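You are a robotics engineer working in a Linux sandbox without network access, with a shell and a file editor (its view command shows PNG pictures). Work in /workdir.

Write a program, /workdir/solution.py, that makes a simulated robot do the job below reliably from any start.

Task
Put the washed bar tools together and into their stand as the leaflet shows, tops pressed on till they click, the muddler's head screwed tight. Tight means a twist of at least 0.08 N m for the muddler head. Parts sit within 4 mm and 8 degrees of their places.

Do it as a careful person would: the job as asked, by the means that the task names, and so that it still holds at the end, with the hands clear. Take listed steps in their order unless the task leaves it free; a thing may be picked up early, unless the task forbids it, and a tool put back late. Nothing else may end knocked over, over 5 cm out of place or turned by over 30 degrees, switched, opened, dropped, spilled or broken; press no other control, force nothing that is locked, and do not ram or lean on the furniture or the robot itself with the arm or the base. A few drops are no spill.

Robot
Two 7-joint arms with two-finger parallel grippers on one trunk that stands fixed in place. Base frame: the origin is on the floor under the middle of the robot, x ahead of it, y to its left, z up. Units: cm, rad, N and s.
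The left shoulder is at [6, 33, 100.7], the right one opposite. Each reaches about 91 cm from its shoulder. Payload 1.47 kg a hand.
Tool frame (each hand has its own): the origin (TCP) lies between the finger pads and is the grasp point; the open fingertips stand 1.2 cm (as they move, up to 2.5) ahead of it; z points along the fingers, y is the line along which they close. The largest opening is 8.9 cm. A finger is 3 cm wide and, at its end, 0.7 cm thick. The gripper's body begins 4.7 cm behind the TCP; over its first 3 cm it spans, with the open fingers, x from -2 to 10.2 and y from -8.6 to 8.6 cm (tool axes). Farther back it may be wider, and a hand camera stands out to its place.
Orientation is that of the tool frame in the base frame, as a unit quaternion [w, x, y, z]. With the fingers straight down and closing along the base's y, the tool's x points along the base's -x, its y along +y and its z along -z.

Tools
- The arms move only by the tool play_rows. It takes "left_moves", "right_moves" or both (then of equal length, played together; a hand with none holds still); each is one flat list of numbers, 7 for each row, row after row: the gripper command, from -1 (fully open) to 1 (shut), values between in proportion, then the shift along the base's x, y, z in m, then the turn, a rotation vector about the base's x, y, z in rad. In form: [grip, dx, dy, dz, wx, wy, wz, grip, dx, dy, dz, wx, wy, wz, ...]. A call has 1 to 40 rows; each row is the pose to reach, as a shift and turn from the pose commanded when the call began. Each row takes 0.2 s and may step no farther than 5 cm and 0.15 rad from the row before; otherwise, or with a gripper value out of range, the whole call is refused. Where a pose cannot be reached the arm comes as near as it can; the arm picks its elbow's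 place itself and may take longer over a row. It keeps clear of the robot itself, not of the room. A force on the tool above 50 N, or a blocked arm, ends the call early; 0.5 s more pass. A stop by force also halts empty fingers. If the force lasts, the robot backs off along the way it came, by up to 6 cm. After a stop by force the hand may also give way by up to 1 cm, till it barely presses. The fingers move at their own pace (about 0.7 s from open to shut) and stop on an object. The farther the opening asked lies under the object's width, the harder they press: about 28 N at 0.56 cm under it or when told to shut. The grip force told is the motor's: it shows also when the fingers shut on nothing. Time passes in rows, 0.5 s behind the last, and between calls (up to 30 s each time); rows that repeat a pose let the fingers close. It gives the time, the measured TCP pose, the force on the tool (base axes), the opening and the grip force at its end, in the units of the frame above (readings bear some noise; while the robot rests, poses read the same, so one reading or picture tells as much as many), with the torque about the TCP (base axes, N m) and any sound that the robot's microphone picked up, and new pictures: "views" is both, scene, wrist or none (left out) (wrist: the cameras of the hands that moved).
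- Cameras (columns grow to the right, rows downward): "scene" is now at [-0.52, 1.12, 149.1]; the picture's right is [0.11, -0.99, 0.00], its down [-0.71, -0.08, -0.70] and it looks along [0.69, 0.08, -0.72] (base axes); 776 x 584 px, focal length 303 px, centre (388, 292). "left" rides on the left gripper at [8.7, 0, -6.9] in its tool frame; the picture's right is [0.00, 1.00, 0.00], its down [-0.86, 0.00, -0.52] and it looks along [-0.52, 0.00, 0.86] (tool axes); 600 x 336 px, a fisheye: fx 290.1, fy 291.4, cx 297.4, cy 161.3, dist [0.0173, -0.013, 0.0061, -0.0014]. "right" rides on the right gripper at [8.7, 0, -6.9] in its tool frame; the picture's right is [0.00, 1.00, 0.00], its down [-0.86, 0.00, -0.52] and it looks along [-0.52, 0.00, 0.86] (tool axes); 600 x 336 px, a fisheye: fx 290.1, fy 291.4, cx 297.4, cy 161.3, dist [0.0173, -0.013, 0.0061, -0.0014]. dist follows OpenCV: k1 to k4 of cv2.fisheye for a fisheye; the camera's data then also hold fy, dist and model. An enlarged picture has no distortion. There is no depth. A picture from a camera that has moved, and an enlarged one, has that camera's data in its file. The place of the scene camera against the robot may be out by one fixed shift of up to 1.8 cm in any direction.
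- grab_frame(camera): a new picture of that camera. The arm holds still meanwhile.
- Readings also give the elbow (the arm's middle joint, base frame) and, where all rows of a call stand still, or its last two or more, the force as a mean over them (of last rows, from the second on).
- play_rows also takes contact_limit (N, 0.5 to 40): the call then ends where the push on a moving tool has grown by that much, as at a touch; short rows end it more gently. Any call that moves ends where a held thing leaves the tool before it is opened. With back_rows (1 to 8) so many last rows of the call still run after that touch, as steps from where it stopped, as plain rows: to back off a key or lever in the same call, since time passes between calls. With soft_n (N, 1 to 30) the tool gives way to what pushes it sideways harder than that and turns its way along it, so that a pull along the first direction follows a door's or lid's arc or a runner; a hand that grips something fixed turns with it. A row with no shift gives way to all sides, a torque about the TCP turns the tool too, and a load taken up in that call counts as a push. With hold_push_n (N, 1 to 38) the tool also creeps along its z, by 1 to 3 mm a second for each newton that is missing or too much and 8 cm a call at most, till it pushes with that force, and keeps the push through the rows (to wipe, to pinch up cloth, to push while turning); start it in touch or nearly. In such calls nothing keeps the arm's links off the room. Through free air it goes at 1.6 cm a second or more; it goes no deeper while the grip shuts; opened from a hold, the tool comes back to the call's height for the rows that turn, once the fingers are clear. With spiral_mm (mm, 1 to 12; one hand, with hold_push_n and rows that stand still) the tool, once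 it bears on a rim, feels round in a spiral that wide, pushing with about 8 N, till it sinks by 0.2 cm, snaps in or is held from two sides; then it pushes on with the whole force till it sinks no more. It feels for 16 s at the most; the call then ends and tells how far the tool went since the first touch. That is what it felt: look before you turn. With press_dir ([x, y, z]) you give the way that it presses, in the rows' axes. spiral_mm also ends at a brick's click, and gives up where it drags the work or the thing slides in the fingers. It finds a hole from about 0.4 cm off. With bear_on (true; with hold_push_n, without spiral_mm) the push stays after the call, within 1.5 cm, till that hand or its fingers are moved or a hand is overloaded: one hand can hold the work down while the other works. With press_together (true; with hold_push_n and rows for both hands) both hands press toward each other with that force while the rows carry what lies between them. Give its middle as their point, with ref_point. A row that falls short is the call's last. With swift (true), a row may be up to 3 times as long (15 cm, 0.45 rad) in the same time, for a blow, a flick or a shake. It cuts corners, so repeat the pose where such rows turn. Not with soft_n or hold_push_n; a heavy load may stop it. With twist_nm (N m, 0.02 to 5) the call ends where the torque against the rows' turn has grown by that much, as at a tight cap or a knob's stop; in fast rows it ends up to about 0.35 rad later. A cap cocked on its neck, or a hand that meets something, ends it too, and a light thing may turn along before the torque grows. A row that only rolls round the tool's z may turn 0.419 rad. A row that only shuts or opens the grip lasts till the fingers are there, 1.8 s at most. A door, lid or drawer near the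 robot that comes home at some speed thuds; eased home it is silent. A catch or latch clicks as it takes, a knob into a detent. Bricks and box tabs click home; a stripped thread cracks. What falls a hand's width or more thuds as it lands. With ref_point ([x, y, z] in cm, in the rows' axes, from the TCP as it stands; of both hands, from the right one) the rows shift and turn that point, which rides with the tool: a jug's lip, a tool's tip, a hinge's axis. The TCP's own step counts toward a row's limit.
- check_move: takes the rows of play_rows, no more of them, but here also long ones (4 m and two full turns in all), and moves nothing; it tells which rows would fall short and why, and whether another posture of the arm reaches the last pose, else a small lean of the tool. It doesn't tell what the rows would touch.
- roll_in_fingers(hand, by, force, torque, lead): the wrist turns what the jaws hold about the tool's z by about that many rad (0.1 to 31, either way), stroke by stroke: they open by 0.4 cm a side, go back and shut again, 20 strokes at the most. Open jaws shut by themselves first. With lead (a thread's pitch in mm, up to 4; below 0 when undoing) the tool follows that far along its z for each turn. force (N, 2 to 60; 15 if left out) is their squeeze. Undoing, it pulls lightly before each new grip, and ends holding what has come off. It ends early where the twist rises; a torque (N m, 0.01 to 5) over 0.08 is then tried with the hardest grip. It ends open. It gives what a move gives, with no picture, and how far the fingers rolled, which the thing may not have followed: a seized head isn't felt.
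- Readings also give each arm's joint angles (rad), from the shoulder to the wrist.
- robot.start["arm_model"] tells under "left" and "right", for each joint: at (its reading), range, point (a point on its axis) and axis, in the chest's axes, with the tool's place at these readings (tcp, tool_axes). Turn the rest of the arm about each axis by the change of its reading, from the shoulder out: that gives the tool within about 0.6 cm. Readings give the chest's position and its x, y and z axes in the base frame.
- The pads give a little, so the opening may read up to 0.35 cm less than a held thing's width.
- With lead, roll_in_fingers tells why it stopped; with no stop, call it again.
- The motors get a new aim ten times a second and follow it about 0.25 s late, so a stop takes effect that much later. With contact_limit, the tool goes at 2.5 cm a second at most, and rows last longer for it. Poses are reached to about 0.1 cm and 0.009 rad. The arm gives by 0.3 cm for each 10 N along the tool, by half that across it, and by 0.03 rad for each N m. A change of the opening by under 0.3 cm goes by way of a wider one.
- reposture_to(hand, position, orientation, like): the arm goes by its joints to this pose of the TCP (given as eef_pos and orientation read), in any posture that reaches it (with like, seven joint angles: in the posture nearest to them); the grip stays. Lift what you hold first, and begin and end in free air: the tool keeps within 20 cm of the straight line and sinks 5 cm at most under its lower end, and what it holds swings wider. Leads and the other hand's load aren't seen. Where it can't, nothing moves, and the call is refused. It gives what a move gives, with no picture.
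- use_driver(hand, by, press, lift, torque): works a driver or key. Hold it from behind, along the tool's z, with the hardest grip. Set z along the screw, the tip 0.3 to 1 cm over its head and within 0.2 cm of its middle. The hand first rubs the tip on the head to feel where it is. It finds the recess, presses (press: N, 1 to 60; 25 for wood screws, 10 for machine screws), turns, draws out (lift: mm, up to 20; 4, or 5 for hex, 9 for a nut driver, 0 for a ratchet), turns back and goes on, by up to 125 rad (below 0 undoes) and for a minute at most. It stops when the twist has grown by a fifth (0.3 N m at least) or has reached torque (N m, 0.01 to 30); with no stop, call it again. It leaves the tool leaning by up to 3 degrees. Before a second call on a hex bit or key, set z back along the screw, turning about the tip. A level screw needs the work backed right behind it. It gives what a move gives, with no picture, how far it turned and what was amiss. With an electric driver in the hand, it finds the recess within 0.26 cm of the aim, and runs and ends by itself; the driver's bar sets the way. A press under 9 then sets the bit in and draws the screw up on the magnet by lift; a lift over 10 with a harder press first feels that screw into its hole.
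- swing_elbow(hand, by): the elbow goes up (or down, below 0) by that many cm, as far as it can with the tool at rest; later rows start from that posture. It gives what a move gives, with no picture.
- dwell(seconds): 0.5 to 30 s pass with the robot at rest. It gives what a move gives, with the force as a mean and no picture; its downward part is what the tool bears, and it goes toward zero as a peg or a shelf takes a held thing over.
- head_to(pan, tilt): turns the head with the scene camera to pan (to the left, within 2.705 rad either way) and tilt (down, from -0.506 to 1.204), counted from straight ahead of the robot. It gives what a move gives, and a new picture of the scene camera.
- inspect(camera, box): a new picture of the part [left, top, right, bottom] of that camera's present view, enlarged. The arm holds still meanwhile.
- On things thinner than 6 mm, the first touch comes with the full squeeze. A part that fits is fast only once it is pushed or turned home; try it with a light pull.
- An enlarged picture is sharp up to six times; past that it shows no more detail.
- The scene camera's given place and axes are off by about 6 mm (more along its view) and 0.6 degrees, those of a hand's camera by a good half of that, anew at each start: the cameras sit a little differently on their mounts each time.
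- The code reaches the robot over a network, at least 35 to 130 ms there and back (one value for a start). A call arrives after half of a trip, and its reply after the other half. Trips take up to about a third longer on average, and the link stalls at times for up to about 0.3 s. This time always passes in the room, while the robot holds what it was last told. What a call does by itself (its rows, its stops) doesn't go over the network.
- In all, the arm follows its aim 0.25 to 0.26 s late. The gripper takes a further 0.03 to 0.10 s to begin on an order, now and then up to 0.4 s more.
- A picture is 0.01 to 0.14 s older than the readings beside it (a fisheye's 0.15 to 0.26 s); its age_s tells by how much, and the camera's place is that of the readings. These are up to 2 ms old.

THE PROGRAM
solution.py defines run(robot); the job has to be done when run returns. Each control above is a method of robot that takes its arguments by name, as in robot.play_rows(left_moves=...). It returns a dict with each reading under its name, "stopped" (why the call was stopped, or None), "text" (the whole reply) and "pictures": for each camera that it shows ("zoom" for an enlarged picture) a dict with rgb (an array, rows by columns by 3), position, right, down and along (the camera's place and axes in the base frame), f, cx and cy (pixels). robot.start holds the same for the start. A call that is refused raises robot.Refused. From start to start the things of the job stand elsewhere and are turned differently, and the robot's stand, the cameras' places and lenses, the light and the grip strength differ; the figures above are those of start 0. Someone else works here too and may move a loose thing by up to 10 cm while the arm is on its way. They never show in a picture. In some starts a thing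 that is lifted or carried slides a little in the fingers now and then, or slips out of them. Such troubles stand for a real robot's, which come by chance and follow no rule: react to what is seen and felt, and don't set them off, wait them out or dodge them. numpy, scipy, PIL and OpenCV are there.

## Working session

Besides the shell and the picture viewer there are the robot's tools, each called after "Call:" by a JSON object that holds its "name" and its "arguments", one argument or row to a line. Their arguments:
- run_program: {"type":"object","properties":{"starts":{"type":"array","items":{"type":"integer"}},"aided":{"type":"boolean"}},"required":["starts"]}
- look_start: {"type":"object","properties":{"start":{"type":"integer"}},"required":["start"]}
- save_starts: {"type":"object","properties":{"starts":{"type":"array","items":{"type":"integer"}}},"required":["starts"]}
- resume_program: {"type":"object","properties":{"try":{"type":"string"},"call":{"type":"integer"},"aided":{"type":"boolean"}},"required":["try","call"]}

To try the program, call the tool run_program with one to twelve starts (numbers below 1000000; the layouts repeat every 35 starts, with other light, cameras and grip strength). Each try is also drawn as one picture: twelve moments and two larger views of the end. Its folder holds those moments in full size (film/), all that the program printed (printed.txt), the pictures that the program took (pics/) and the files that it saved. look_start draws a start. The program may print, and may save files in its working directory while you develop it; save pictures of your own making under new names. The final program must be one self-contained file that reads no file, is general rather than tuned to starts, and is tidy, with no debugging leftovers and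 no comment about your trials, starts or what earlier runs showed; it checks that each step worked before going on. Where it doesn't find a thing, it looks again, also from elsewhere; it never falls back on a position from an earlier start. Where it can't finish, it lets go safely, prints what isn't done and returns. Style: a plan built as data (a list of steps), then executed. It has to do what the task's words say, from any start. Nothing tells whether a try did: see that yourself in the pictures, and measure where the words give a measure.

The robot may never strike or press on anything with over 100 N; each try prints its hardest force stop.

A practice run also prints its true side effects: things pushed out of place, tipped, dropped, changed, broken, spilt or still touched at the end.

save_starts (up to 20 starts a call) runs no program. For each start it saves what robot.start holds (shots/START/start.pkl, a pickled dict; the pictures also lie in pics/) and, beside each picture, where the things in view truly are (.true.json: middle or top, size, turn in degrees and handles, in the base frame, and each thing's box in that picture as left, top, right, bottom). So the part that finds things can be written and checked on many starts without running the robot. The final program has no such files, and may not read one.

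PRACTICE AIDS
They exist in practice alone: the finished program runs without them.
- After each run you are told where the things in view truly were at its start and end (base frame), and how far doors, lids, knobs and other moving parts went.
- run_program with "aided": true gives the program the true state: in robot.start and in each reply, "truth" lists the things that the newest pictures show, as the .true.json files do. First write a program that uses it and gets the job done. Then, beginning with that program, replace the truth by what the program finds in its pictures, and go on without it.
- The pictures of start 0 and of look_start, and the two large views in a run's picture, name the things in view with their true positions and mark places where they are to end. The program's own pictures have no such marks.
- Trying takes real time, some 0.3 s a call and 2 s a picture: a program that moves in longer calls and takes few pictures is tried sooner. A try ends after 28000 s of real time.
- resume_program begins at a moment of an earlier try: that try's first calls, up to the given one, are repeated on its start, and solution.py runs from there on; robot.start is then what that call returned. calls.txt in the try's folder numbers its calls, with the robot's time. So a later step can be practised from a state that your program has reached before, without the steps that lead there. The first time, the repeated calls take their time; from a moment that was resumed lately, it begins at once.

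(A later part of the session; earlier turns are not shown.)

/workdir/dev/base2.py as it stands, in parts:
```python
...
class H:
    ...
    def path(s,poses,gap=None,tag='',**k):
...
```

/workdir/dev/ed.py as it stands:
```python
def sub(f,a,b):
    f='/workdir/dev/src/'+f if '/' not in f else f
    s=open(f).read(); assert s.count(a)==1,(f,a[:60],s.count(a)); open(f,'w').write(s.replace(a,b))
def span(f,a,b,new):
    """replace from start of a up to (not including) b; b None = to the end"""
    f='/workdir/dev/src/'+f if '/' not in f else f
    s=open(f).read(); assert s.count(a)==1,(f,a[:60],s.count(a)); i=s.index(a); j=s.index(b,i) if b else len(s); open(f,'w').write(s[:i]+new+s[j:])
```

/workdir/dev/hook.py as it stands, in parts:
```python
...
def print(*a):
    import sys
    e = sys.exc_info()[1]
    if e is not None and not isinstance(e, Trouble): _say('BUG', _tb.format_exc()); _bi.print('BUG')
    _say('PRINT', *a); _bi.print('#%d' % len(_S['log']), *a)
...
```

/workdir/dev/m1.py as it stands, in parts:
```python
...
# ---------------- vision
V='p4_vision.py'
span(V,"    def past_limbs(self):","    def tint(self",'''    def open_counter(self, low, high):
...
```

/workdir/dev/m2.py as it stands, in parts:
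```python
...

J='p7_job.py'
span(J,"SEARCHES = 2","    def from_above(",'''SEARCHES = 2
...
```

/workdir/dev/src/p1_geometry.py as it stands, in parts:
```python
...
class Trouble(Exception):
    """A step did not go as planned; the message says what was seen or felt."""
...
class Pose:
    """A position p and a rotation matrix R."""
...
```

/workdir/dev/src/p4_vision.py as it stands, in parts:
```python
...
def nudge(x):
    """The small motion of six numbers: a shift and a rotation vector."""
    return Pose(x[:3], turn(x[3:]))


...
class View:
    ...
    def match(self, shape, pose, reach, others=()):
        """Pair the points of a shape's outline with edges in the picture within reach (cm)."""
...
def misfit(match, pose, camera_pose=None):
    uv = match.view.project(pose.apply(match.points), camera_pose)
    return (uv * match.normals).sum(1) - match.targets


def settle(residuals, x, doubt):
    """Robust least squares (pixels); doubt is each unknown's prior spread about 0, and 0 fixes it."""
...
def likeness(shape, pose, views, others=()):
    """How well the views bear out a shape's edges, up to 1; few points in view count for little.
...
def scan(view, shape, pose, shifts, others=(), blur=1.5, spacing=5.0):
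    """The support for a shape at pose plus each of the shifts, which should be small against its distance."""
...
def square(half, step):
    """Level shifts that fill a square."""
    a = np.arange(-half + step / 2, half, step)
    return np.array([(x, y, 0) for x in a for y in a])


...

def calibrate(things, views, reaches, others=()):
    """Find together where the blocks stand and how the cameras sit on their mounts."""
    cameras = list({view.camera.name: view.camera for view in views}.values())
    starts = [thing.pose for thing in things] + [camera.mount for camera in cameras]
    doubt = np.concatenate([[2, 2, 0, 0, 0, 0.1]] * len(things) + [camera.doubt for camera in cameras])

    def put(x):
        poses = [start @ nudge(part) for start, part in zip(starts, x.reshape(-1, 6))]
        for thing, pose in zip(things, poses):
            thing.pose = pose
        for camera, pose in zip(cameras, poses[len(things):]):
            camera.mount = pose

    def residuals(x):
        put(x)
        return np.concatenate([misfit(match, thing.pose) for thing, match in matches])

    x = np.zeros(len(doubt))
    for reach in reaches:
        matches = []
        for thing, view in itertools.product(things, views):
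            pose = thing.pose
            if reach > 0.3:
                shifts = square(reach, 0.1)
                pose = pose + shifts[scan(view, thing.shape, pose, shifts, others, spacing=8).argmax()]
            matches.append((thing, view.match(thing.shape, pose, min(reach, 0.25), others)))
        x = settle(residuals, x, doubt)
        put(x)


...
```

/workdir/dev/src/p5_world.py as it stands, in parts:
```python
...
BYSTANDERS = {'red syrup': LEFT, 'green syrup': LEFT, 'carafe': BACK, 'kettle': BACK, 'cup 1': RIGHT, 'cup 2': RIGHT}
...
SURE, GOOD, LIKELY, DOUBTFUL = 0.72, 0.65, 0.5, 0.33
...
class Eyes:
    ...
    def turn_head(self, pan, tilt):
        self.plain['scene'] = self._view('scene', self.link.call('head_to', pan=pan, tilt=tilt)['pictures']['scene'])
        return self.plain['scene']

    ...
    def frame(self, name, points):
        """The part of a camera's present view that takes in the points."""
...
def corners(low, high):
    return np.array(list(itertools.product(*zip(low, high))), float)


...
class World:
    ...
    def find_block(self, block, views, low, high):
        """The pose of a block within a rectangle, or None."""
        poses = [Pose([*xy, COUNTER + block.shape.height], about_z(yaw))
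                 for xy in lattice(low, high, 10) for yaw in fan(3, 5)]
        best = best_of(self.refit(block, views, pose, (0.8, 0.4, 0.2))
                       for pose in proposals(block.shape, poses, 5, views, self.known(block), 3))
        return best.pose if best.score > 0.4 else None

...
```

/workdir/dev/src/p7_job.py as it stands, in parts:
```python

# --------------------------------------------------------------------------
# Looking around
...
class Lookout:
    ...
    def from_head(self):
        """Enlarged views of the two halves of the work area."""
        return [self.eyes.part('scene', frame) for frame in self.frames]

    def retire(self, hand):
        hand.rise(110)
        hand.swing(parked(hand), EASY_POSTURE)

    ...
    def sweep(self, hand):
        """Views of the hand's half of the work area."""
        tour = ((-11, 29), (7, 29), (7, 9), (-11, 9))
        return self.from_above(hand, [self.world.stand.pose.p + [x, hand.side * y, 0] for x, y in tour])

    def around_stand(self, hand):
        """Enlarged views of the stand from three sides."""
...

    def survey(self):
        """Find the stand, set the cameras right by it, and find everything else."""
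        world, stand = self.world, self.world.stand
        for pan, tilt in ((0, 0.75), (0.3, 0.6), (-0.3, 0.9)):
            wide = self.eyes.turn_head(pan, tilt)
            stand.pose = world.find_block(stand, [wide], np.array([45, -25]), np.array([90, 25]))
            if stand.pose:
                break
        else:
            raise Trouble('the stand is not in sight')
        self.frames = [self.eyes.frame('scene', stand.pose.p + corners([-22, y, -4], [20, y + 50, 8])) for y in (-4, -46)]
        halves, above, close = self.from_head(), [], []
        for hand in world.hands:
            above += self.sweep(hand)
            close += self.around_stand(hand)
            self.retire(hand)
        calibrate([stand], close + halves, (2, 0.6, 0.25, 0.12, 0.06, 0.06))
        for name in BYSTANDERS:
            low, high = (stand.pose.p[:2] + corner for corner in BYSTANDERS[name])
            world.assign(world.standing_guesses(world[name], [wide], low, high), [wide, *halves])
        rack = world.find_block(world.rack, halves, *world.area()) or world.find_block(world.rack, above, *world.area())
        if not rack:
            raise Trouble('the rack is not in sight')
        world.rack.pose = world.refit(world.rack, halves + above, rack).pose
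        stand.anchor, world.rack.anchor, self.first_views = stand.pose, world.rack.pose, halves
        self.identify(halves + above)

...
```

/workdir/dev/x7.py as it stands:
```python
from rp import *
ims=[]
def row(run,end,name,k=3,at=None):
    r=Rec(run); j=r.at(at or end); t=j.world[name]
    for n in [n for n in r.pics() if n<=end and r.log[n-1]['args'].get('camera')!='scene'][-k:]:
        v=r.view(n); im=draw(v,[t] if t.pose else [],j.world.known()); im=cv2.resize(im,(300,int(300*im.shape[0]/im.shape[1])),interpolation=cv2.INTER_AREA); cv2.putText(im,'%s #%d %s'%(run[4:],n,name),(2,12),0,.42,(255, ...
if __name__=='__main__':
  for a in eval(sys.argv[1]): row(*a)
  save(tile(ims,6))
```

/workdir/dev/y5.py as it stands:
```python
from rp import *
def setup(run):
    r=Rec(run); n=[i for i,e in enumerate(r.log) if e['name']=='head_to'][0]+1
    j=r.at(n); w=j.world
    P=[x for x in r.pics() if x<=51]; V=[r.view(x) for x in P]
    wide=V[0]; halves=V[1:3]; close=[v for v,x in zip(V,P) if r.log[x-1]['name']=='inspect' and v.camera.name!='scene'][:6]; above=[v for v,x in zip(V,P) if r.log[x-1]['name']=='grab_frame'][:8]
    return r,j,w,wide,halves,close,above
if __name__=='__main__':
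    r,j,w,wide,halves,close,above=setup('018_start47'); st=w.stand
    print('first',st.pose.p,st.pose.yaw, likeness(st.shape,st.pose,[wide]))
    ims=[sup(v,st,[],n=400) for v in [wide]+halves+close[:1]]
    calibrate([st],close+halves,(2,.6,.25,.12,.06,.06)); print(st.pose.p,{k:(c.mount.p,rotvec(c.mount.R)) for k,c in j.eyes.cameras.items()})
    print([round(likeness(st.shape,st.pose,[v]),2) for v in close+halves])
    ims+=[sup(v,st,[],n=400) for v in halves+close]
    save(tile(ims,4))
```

View /tmp/a.png

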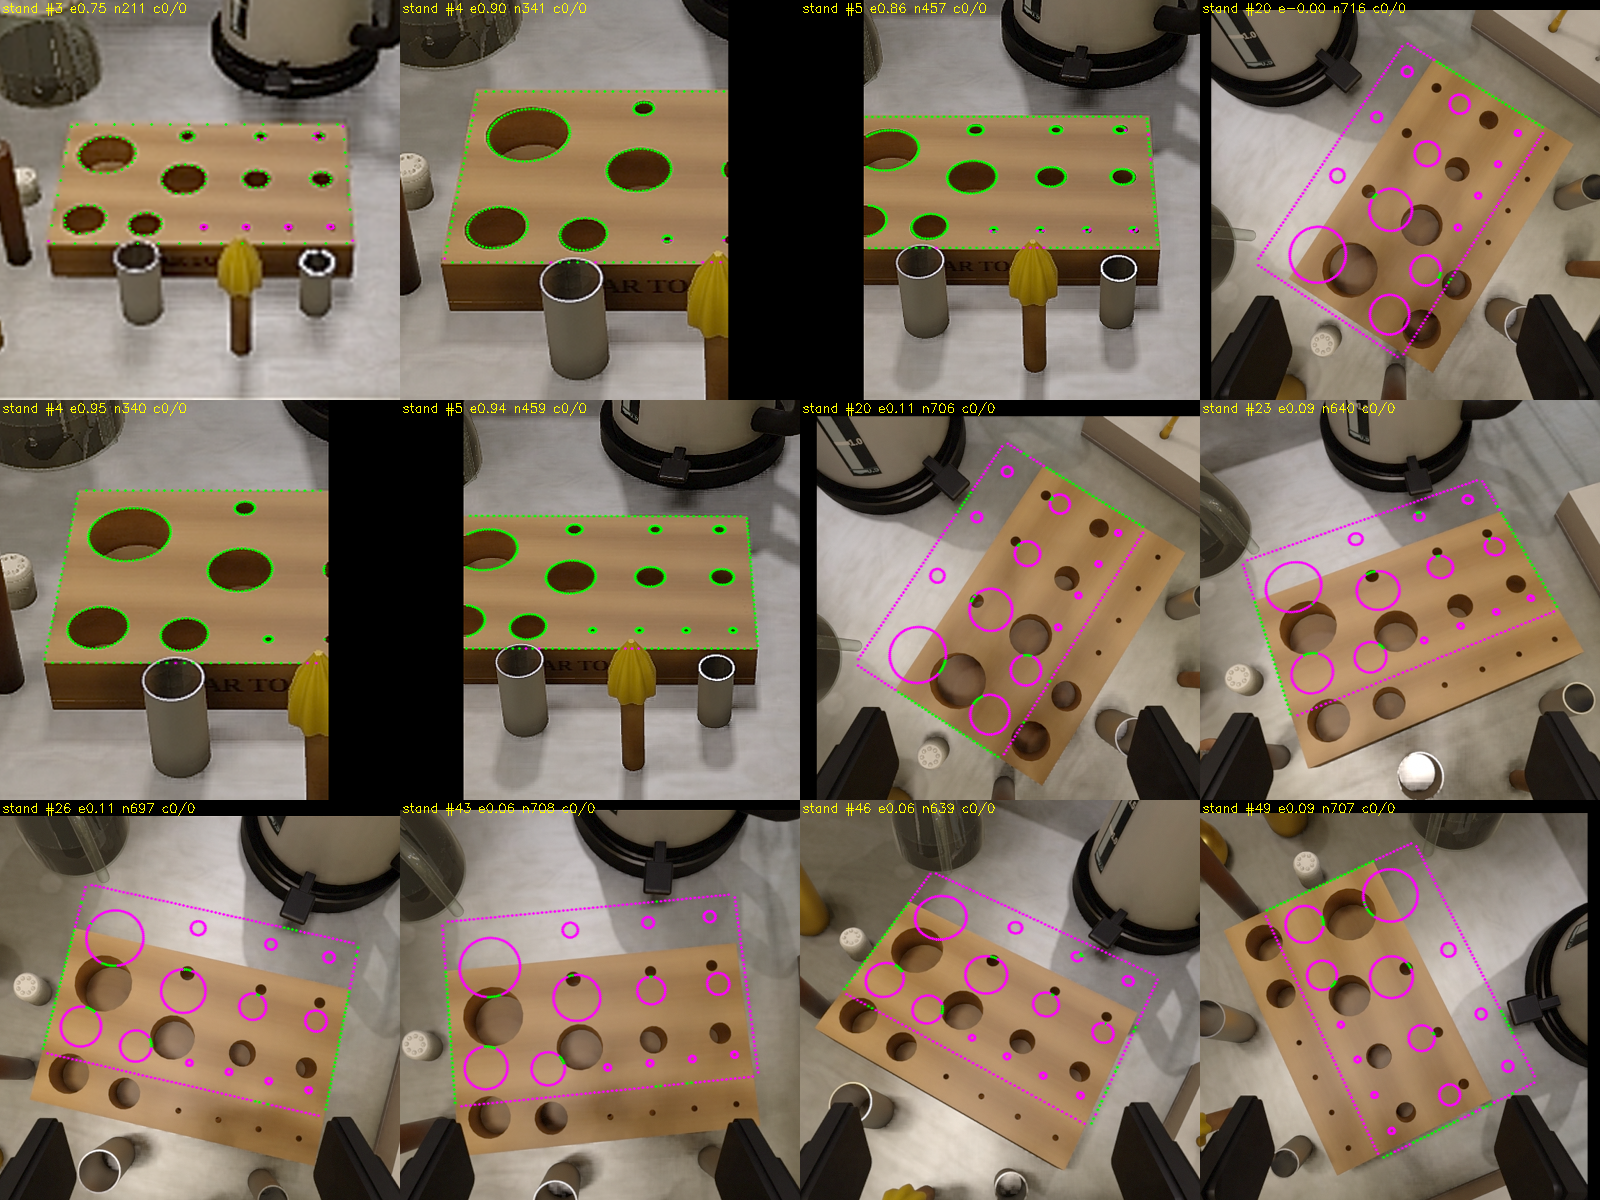

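```bash
cd /workdir/dev; export OMP_NUM_THREADS=1; cat > _e.py <<'EOF'
from ed import *
sub('p4_vision.py','shifts = square(reach, 0.1)','shifts = square(reach, max(0.1, reach / 40))')
span('p7_job.py','''    def survey(self):''','''        for name in BYSTANDERS:''','''    def survey(self):
        """Find the stand, set the cameras right by it, and find everything else."""
        world, stand = self.world, self.world.stand
        for pan, tilt in ((0, 0.75), (0.3, 0.6), (-0.3, 0.9)):
            for camera in self.eyes.cameras.values():
                camera.mount = Pose()
            wide = self.eyes.turn_head(pan, tilt)
            stand.pose = world.find_block(stand, [wide], np.array([45, -25]), np.array([90, 25]))
            if not stand.pose:
                continue
            self.frames = [self.eyes.frame('scene', stand.pose.p + corners([-22, y, -4], [20, y + 50, 8]))
                           for y in (-4, -46)]
            halves, above, close = self.from_head(), [], []
            for hand in world.hands:
                above += self.sweep(hand)
                close += self.around_stand(hand)
                self.retire(hand)
            calibrate(stand, close + halves)
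            if min(likeness(stand.shape, stand.pose, [view]) for view in close + halves) > LIKELY:
                break
        else:
            raise Trouble('the stand is not in sight')
''')
span('p4_vision.py','''def calibrate(''','''# ----------''','''def calibrate(block, views):
    """Find together where a block stands and how the cameras sit on their mounts."""
    cameras, start = list({view.camera.name: view.camera for view in views}.values()), block.pose
    doubt = np.concatenate([[4, 4, 0, 0, 0, 0.1], *(camera.doubt for camera in cameras)])

    def put(x):
        block.pose = start @ nudge(x[:6])
        for camera, part in zip(cameras, x[6:].reshape(-1, 6)):
            camera.mount = nudge(part)

    def residuals(x):
        put(x)
        return np.concatenate([misfit(match, block.pose) for match in matches])

    x = np.zeros(len(doubt))
    for reach in (9, 2, 0.6, 0.25, 0.12, 0.06, 0.06):
        matches = []
        for view in views:
            pose = block.pose
            if reach > 0.3:
                shifts = square(reach, max(0.1, reach / 45))
                pose = pose + shifts[scan(view, block.shape, pose, shifts, spacing=8).argmax()]
            matches.append(view.match(block.shape, pose, min(reach, 0.25)))
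        x = settle(residuals, x, doubt)
        put(x)


''')
EOF
python3 _e.py; rm _e.py; cat > y6.py <<'EOF'
from y5 import *
for run in sys.argv[1:]:
    run=os.path.basename(run)
    try: r,j,w,wide,halves,close,above=setup(run)
    except Exception as e: print(run,'skip',e); continue
    st=w.stand; p0=st.pose; ref=Pose(*r.log[52]['snap']['things']['stand']); out=[]
    for d in ([0,0,0],[4,-3,0]):
        st.pose=p0+d
        for c in j.eyes.cameras.values(): c.mount=Pose()
        t0=time.time(); calibrate(st,close+halves)
        out.append('d%s min %.2f %.0fs'%((st.pose.p-ref.p)[:2].round(2),min(likeness(st.shape,st.pose,[v]) for v in close+halves),time.time()-t0))
    print(run,'head err',(p0.p-st.pose.p)[:2].round(1),*out,flush=True)
EOF
(python3 y6.py ../runs/018_* ../runs/016_* > /tmp/o1 & python3 y6.py ../runs/017_* ../runs/013_start{1,13} ../runs/015_start{19,12} > /tmp/o2; wait); cat /tmp/o1 /tmp/o2
```

```text
018_start2 head err [-0.1 -0.9] d[0. 0.] min 0.95 5s d[0.01 0.02] min 0.96 3s
018_start36 head err [2.6 0.7] d[-0. -0.] min 0.95 4s d[-0.  0.] min 0.95 4s
018_start38 head err [1.4 1.4] d[-0. -0.] min 0.95 4s d[-0. -0.] min 0.95 3s
018_start4 head err [ 0.8 -0.9] d[-0.  0.] min 0.91 4s d[0. 0.] min 0.91 4s
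018_start40 head err [ 0.7 -1.5] d[-0. -0.] min 0.93 5s d[0. 0.] min 0.93 5s
018_start45 head err [ 1.  -0.3] d[-0. -0.] min 0.94 4s d[ 0. -0.] min 0.94 3s
018_start47 head err [3.2 0.4] d[-4.32  0.11] min 0.94 4s d[-4.32  0.11] min 0.94 4s
018_start52 head err [-0.4  0.4] d[-0.  0.] min 0.95 4s d[-0. -0.] min 0.95 4s
018_start54 head err [ 1.  -0.6] d[-0.01 -0.02] min 0.95 4s d[0. 0.] min 0.95 3s
018_start8 head err [0.5 1.4] d[-0.  0.] min 0.93 4s d[ 0. -0.] min 0.93 4s
016_start0 head err [-0.  -0.2] d[0. 0.] min 0.91 5s d[ 0. -0.] min 0.91 4s
016_start2 head err [-0.1 -0.9] d[0. 0.] min 0.96 4s d[0. 0.] min 0.96 4s
016_start3 head err [0.4 1.3] d[ 0. -0.] min 0.93 4s d[0. 0.] min 0.93 3s
016_start4 head err [ 0.8 -0.9] d[-0.  0.] min 0.94 4s d[0. 0.] min 0.94 3s
016_start5 head err [ 0.2 -0.7] d[-0.  0.] min 0.95 4s d[-0.  0.] min 0.95 3s
016_start6 head err [-0.2  0.9] d[ 0. -0.] min 0.94 5s d[0. 0.] min 0.94 3s
016_start7 head err [-1. -1.] d[0. 0.] min 0.95 5s d[0. 0.] min 0.95 4s
016_start8 head err [0.5 1.4] d[0. 0.] min 0.93 4s d[ 0. -0.] min 0.93 4s
017_start10 head err [ 2.4 -1.6] d[-0.  0.] min 0.95 5s d[-0. -0.] min 0.95 3s
017_start11 head err [0.3 1.2] d[-0. -0.] min 0.96 4s d[ 0. -0.] min 0.96 3s
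017_start12 head err [-1.6  0.6] d[ 0. -0.] min 0.94 4s d[ 0. -0.] min 0.94 4s
017_start13 head err [1.4 0.1] d[-0. -0.] min 0.95 4s d[-0. -0.] min 0.95 4s
017_start14 head err [1.8 1. ] d[-0.  0.] min 0.93 5s d[-0.  0.] min 0.93 4s
017_start15 head err [-0.3  0.7] d[0. 0.] min 0.95 4s d[ 0. -0.] min 0.95 3s
017_start16 head err [1.9 1.7] d[0. 0.] min 0.91 4s d[0. 0.] min 0.91 4s
017_start17 head err [0.1 0.1] d[-0. -0.] min 0.94 4s d[-0. -0.] min 0.95 4s
017_start18 head err [ 2.1 -0.2] d[-0. -0.] min 0.95 5s d[-0. -0.] min 0.95 4s
017_start9 head err [0.2 0.8] d[-0.  0.] min 0.94 4s d[-0.  0.] min 0.94 4s
013_start1 head err [-1.  -1.2] d[ 0. -0.] min 0.94 5s d[0. 0.] min 0.94 3s
013_start13 head err [1.4 0.1] d[-0. -0.] min 0.95 4s d[ 0. -0.] min 0.95 3s
015_start19 head err [-0.7 -0.4] d[-0.  0.] min 0.94 4s d[ 0. -0.] min 0.94 4s
015_start12 head err [-1.7  0.6] d[-0. -0.] min 0.94 4s d[-0. -0.] min 0.94 3s
```

```bash
cd /workdir/dev; export OMP_NUM_THREADS=1; for s in 4 52 54 2; do echo == $s; sed -n '/DROP/,$p' ../runs/018_start$s/trace.txt | grep -v "play_rows\|identify" | cut -c1-190 | head -34; done; python3 x7.py "[('018_start4',120,'top'),('018_start4',175,'top'),('018_start52',151,'top')]"
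```

```text
== 4
#66 t116 DROP body 2 tip 0 [74.56 12.44 83.02] tilt 0.0 yaw -1
#73 t128 in hand body [74.47 3.85 84.84] tilt 2.4 yaw -7 moved [-0.27 -0.26 -1.81] score 0.58 n20 TRUE d[0.15 0.04 1.13] yaw 66.0 {'tilt': 4}
#81 t139 lower body True short 1.13 off [ 0.07 -0.06] (8s)
#86 t144 confirm body [74.87 3.86 80.80] tilt 2.1 yaw -8 score 0.84 TRUE d[ 0.15 -0.01 -0.  ] yaw 66.0 {'tilt': 0} stand [71.26 -3.12] (3s)
#90 t150 ===== press_on top
#90 t150 transfer top left p25 h-30 r1.6 o4.3 -> left p25 h-23 r1.6 o4.3 (0s)
#97 t165 confirm top [60.43 18.77 80.00] tilt 0.0 yaw 0 score 0.81 TRUE d[0.03 0.07 0.05] yaw 30.0 {'tilt': 0} stand [71.23 -3.11] (3s)
#102 t170 close_on top gap 2.54 of 2.54 F[0.4 0.5 0.2] (2s)
#104 t180 DROP top 31 tip 0 [73.98 4.67 93.69] tilt 0.1 yaw 6
#105 t182 PRINT the top left the fingers
#120 t210 fit_fallen top at [89.4  3.  82.5] views 3: [86.74 4.85 86.38] tilt 156.1 yaw 85 score 0.16 (7s)
#131 t236 fit_fallen top at [79.   4.4 82.5] views 3: [75.20 3.43 86.50] tilt 146.5 yaw -63 score 0.58 (8s)
#142 t262 fit_fallen top at [74.   4.8 82.5] views 3: [74.60 4.19 93.29] tilt 180.0 yaw -180 score 0.37 (8s)
#142 t262 hunt top None  (158s)
#153 t292 fit_fallen top at [89.4  3.  82.5] views 3: [86.24 4.46 86.22] tilt 148.2 yaw -200 score 0.14 (7s)
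#164 t318 fit_fallen top at [79.   4.4 82.5] views 3: [74.10 4.22 85.77] tilt 150.0 yaw -181 score 0.61 (8s)
#175 t344 fit_fallen top at [74.   4.8 82.5] views 3: [74.59 4.20 93.25] tilt 180.0 yaw -180 score 0.39 (7s)
#175 t344 hunt top [74.10 4.22 85.77] tilt 150.0 yaw -181 TRUE d[ 0.21  0.62 -8.83] yaw 32.0 {'tilt': 64} (163s)
#175 t344 ===== press_on top
#175 t344 transfer top NONE (0s)
#175 t344 transfer top NONE (0s)
#175 t344 rescue top [74.10 4.22 85.77] tilt 150.0 yaw -181 NONE (3s)
#175 t344 rescue top [74.10 4.22 85.77] tilt 150.0 yaw -181 NONE (1s)
#175 t344 PRINT no grip on the top keeps clear of the other things
#187 t368 last_look missing [] (26s)
#187 t368 ===== press_on top
#187 t368 transfer top NONE (0s)
#187 t368 transfer top NONE (0s)
#187 t368 rescue top [74.10 4.22 85.77] tilt 150.0 yaw -181 NONE (2s)
#187 t368 rescue top [74.10 4.22 85.77] tilt 150.0 yaw -181 NONE (1s)
#187 t368 PRINT no grip on the top keeps clear of the other things
#199 t386 last_look missing [] (24s)
#199 t386 ===== press_on top
#199 t386 transfer top NONE (0s)
== 52
#66 t121 DROP body 4 tip 0 [69.10 18.57 83.08] tilt 0.2 yaw -3
#69 t136 carry BUMP (25s)
#72 t137 in hand body [62.93 5.86 84.10] tilt 1.0 yaw -16 moved [-0.17  0.02 -3.  ] score 0.63 n47 TRUE d[ 0.21 -0.21  0.1 ] yaw -24.0 {'tilt': 5}
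#77 t147 in hand body [59.90 -0.70 86.16] tilt 3.0 yaw -23 moved [ 0.19  0.33 -0.24] score 0.78 n20 TRUE d[ 0.25 -0.11 -0.14] yaw -31.0 {'tilt': 4}
#82 t152 in hand body [59.64 -0.95 86.34] tilt 0.5 yaw -23 moved [ 0.05  0.11 -0.  ] score 0.78 n2 TRUE d[ 0.33 -0.1  -0.16] yaw -31.0 {'tilt': 4}
#89 t159 lower body False short 2.86 off [-0.02 -0.01] (4s)
#94 t164 in hand body [59.53 -0.93 86.42] tilt 0.3 yaw -23 moved [0.01 0.02 0.  ] score 0.75 n2 TRUE d[ 0.34 -0.05 -0.18] yaw -31.0 {'tilt': 5}
#100 t171 lower body False short 2.80 off [ 0.08 -0.05] (6s)
#105 t176 in hand body [59.17 -0.96 86.54] tilt 3.8 yaw -23 moved [-0.56  0.17  0.16] score 0.80 n20 TRUE d[ 0.18 -0.06 -0.07] yaw -31.0 {'tilt': 6}
#110 t180 in hand body [59.62 -1.07 86.40] tilt 0.2 yaw -23 moved [-0.01 -0.01 -0.  ] score 0.86 n2 TRUE d[ 0.14 -0.06  0.  ] yaw -31.0 {'tilt': 2}
#113 t188 lower body True short 0.04 off [0.03 0.09] (11s)
#117 t191 confirm body [59.69 -0.97 80.80] tilt 0.2 yaw -23 score 0.84 TRUE d[ 0.18 -0.06 -0.1 ] yaw -31.0 {'tilt': 2} stand [56.24 -8.21] (4s)
#121 t197 ===== press_on top
#121 t197 transfer top left p25 h-23 r1.6 o4.3 -> left p25 h-32 r1.6 o4.3 (1s)
#128 t210 confirm top [45.00 15.95 80.00] tilt 0.0 yaw 0 score 0.79 TRUE d[ 0.1  -0.05  0.05] yaw 40.0 {'tilt': 0} stand [56.23 -8.22] (3s)
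#133 t215 close_on top gap 2.55 of 2.54 F[-0.2  0.2  0. ] (3s)
#135 t224 DROP top 26 tip 0 [51.74 2.82 93.60] tilt 0.2 yaw -6
#136 t227 PRINT the top left the fingers
#151 t254 fit_fallen top at [52.4  7.7 82.5] views 3: [59.97 -1.18 93.10] tilt 163.7 yaw -23 score 0.65 (7s)
#151 t254 hunt top [59.97 -1.18 93.10] tilt 163.7 yaw -23 TRUE d[ 6.46 -8.6   8.35] yaw 141.0 {'tilt': 121} (49s)
#151 t254 ===== press_on top
#151 t254 transfer top NONE (0s)
#151 t254 transfer top NONE (0s)
#151 t254 rescue top [59.97 -1.18 93.10] tilt 163.7 yaw -23 NONE (2s)
#151 t254 rescue top [59.97 -1.18 93.10] tilt 163.7 yaw -23 NONE (1s)
#151 t254 PRINT no grip on the top keeps clear of the other things
#163 t278 last_look missing [] (29s)
#163 t278 ===== press_on top
#163 t278 transfer top NONE (0s)
#163 t278 transfer top NONE (0s)
#163 t278 rescue top [59.97 -1.18 93.10] tilt 163.7 yaw -23 NONE (4s)
#163 t278 rescue top [59.97 -1.18 93.10] tilt 163.7 yaw -23 NONE (1s)
#163 t278 PRINT no grip on the top keeps clear of the other things
#175 t295 last_look missing [] (27s)
== 54
#65 t120 DROP body 24 tip 0 [66.92 23.53 91.08] tilt 0.1 yaw -24
#66 t123 PRINT the body left the fingers
#81 t148 fit_fallen body at [68.7 24.8 82.5] views 3: [66.15 23.85 80.00] tilt 0.0 yaw 0 score 0.93 (8s)
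#81 t148 hunt body [66.15 23.85 80.00] tilt 0.0 yaw 0 TRUE d[0.05 0.05 0.  ] yaw 148.0 {'tilt': 0} (47s)
#94 t181 fit_fallen handle at [51.9 31.5 82.5] views 3: [58.94 28.55 81.09] tilt 90.0 yaw -31 score 0.65 (8s)
#94 t181 hunt handle [58.94 28.55 81.09] tilt 90.0 yaw -31 TRUE d[ 0.01  0.08 -0.01] yaw -31.0 {'tilt': 90} (62s)
#94 t181 ===== put body
#94 t181 transfer body left p30 h-9 r1.6 o7.5 -> left p30 h-17 r1.6 o7.5 (0s)
#102 t201 PRINT the body is not where it was
#106 t206 ===== put body
#106 t206 transfer body left p30 h-6 r1.5 o7.5 -> left p30 h-17 r1.6 o7.5 (0s)
#113 t219 confirm body [66.38 26.94 80.00] tilt 0.0 yaw 0 score 0.97 TRUE d[-0.02  0.14  0.  ] yaw 148.0 {'tilt': 0} stand [66.21  6.88] (3s)
#118 t226 close_on body gap 5.60 of 5.66 F[-0.3 -0.3  0.5] (2s)
#124 t239 in hand body [69.69 14.16 86.42] tilt 0.4 yaw -11 moved [ 0.04  0.12 -0.01] score 0.78 n2 TRUE d[-0.04  0.16 -0.08] yaw 137.0 {'tilt': 1}
#131 t250 lower body True short 0.01 off [-0.03 -0.07] (11s)
#135 t253 confirm body [69.59 14.00 80.80] tilt 0.3 yaw -11 score 0.94 TRUE d[ 0.09  0.07 -0.  ] yaw 138.0 {'tilt': 0} stand [66.22  6.86] (4s)
#139 t258 ===== press_on top
#139 t258 transfer top left p25 h18 r1.6 o4.3 -> left p25 h-17 r1.6 o4.3 (0s)
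#146 t271 confirm top [61.24 35.84 80.00] tilt 0.0 yaw 0 score 0.83 TRUE d[0.04 0.14 0.05] yaw 65.0 {'tilt': 0} stand [66.21  6.88] (3s)
#151 t277 close_on top gap 2.56 of 2.54 F[ 0.5 -0.2  0.4] (2s)
#153 t286 DROP top 26 tip 0 [63.73 18.03 91.79] tilt 0.0 yaw -26
#154 t288 PRINT the top left the fingers
#169 t313 fit_fallen top at [73.8 26.2 82.5] views 3: [76.07 26.80 83.51] tilt 119.0 yaw 2 score 0.70 (13s)
#169 t313 hunt top [76.07 26.80 83.51] tilt 119.0 yaw 2 TRUE d[ 0.04  0.1  -0.03] yaw 250.0 {'tilt': 120} (53s)
#169 t313 ===== press_on top
#169 t313 transfer top NONE (0s)
#169 t313 transfer top NONE (0s)
#169 t313 rescue top [76.07 26.80 83.51] tilt 119.0 yaw 2 NONE (3s)
#169 t313 rescue top [76.07 26.80 83.51] tilt 119.0 yaw 2 left p44 h2 r0.7 o7.5 -> left p53 h-0 r1.6 o7.5 m1.1 w5.69 [52.25 21.88 81.08] tilt 22.0 yaw 0 (13s)
#169 t313 transfer bottle left p30 h-9 r1.6 o4.0 -> left p30 h3 r1.6 o4.0 (0s)
#176 t348 confirm bottle [71.66 23.18 80.00] tilt 0.0 yaw 0 score 0.75 TRUE d[0.06 0.08 0.  ] yaw -71.0 {'tilt': 0} stand [66.21  6.88] (3s)
#181 t353 close_on bottle gap 2.06 of 2.16 F[-0.2  0.1  0.4] (2s)
#187 t369 in hand bottle [61.21 35.96 82.39] tilt 0.6 yaw 12 moved [0.01 0.   0.  ] score 0.68 n20 TRUE d[ 0.01  0.11 -0.01] yaw -60.0 {'tilt': 1}
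#193 t376 lower bottle True short -0.04 off [0.02 0.08] (3s)
== 2
#66 t116 DROP body 0 tip 35 [68.84 34.66 85.81] tilt 34.9 yaw 2
#67 t119 PRINT the body left the fingers
#82 t144 fit_fallen body at [72.9 35.9 82.5] views 3: [70.16 34.64 80.00] tilt 0.0 yaw 0 score 0.95 (9s)
#82 t144 hunt body [70.16 34.64 80.00] tilt 0.0 yaw 0 TRUE d[0.06 0.04 0.  ] yaw -36.0 {'tilt': 0} (47s)
#82 t144 ===== put body
#82 t144 transfer body left p30 h1 r1.6 o7.5 -> left p30 h-17 r1.6 o7.5 (0s)
#89 t162 confirm body [70.17 34.73 80.00] tilt 0.0 yaw 0 score 0.98 TRUE d[0.07 0.13 0.  ] yaw -36.0 {'tilt': 0} stand [66.24  6.81] (4s)
#95 t170 close_on body gap 5.49 of 5.66 F[ 0.  -0.5 -0.4] (3s)
#101 t186 in hand body [69.72 14.00 86.43] tilt 0.6 yaw -18 moved [-0.02 -0.01  0.04] score 0.92 n2 TRUE d[0.14 0.05 0.03] yaw -54.0 {'tilt': 0}
#104 t193 lower body True short 0.05 off [ 0.09 -0.04] (10s)
#108 t196 confirm body [70.02 13.97 80.80] tilt 2.2 yaw -18 score 0.84 TRUE d[ 0.14  0.02 -0.  ] yaw -55.0 {'tilt': 0} stand [66.22  6.87] (4s)
#112 t202 ===== put body
#112 t202 transfer body left p32 h-17 r1.6 o7.5 -> left p30 h-17 r1.6 o7.5 (0s)
#119 t214 confirm body [70.16 13.92 80.80] tilt 3.0 yaw -18 score 0.86 TRUE d[ 0.22 -0.01 -0.01] yaw -55.0 {'tilt': 0} stand [66.26  6.86] (3s)
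#124 t220 close_on body gap 5.49 of 5.66 F[-0.2 -0.1  0. ] (3s)
#129 t227 in hand body [69.54 14.18 86.24] tilt 1.1 yaw -18 moved [-0.05  0.13 -0.  ] score 0.86 n2 TRUE d[ 0.27 -0.01 -0.06] yaw -55.0 {'tilt': 3}
#136 t235 lower body False short 2.87 off [0.02 0.07] (4s)
#141 t240 in hand body [69.43 14.08 86.39] tilt 1.0 yaw -19 moved [-0.1   0.01  0.  ] score 0.82 n2 TRUE d[ 0.21  0.07 -0.01] yaw -55.0 {'tilt': 3}
#148 t247 lower body False short 2.89 off [-0.01  0.05] (4s)
#153 t251 in hand body [69.58 13.95 86.38] tilt 0.7 yaw -19 moved [-0.08 -0.   -0.  ] score 0.89 n2 TRUE d[ 0.1   0.11 -0.02] yaw -55.0 {'tilt': 2}
#160 t263 lower body True short -0.49 off [ 0.13 -0.02] (11s)
#164 t266 confirm body [70.10 13.97 80.80] tilt 2.3 yaw -19 score 0.87 TRUE d[ 0.21  0.02 -0.  ] yaw -55.0 {'tilt': 0} stand [66.25  6.86] (3s)
#168 t272 ===== put body
#168 t272 transfer body left p32 h-17 r1.6 o7.5 -> left p30 h-17 r1.6 o7.5 (0s)
#175 t284 confirm body [70.25 13.92 80.80] tilt 3.2 yaw -19 score 0.86 TRUE d[ 0.29 -0.01 -0.01] yaw -55.0 {'tilt': 0} stand [66.24  6.85] (4s)
#180 t291 close_on body gap 5.48 of 5.66 F[-0.7 -0.3  0.5] (3s)
#185 t297 in hand body [69.49 14.15 86.33] tilt 1.7 yaw -19 moved [-0.2   0.17  0.  ] score 0.86 n2 TRUE d[ 0.2   0.05 -0.08] yaw -55.0 {'tilt': 3}
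#192 t304 lower body False short 2.88 off [-0.04 -0.05] (4s)
#197 t309 in hand body [69.56 14.08 86.35] tilt 0.3 yaw -19 moved [-0.03 -0.01  0.  ] score 0.86 n2 TRUE d[ 0.19  0.07 -0.05] yaw -55.0 {'tilt': 2}
#200 t317 lower body True short 0.02 off [0.06 0.05] (8s)
#204 t320 confirm body [69.44 14.06 80.80] tilt 0.7 yaw -19 score 0.94 TRUE d[-0.    0.05 -0.  ] yaw -55.0 {'tilt': 0} stand [66.26  6.85] (4s)
#208 t325 ===== press_on top
#208 t325 transfer top left p25 h8 r1.6 o4.3 -> left p25 h-17 r1.6 o4.3 (0s)
#215 t337 confirm top [50.41 39.25 80.00] tilt 0.0 yaw 0 score 0.81 TRUE d[0.11 0.05 0.05] yaw 34.0 {'tilt': 0} stand [66.24  6.81] (4s)
```

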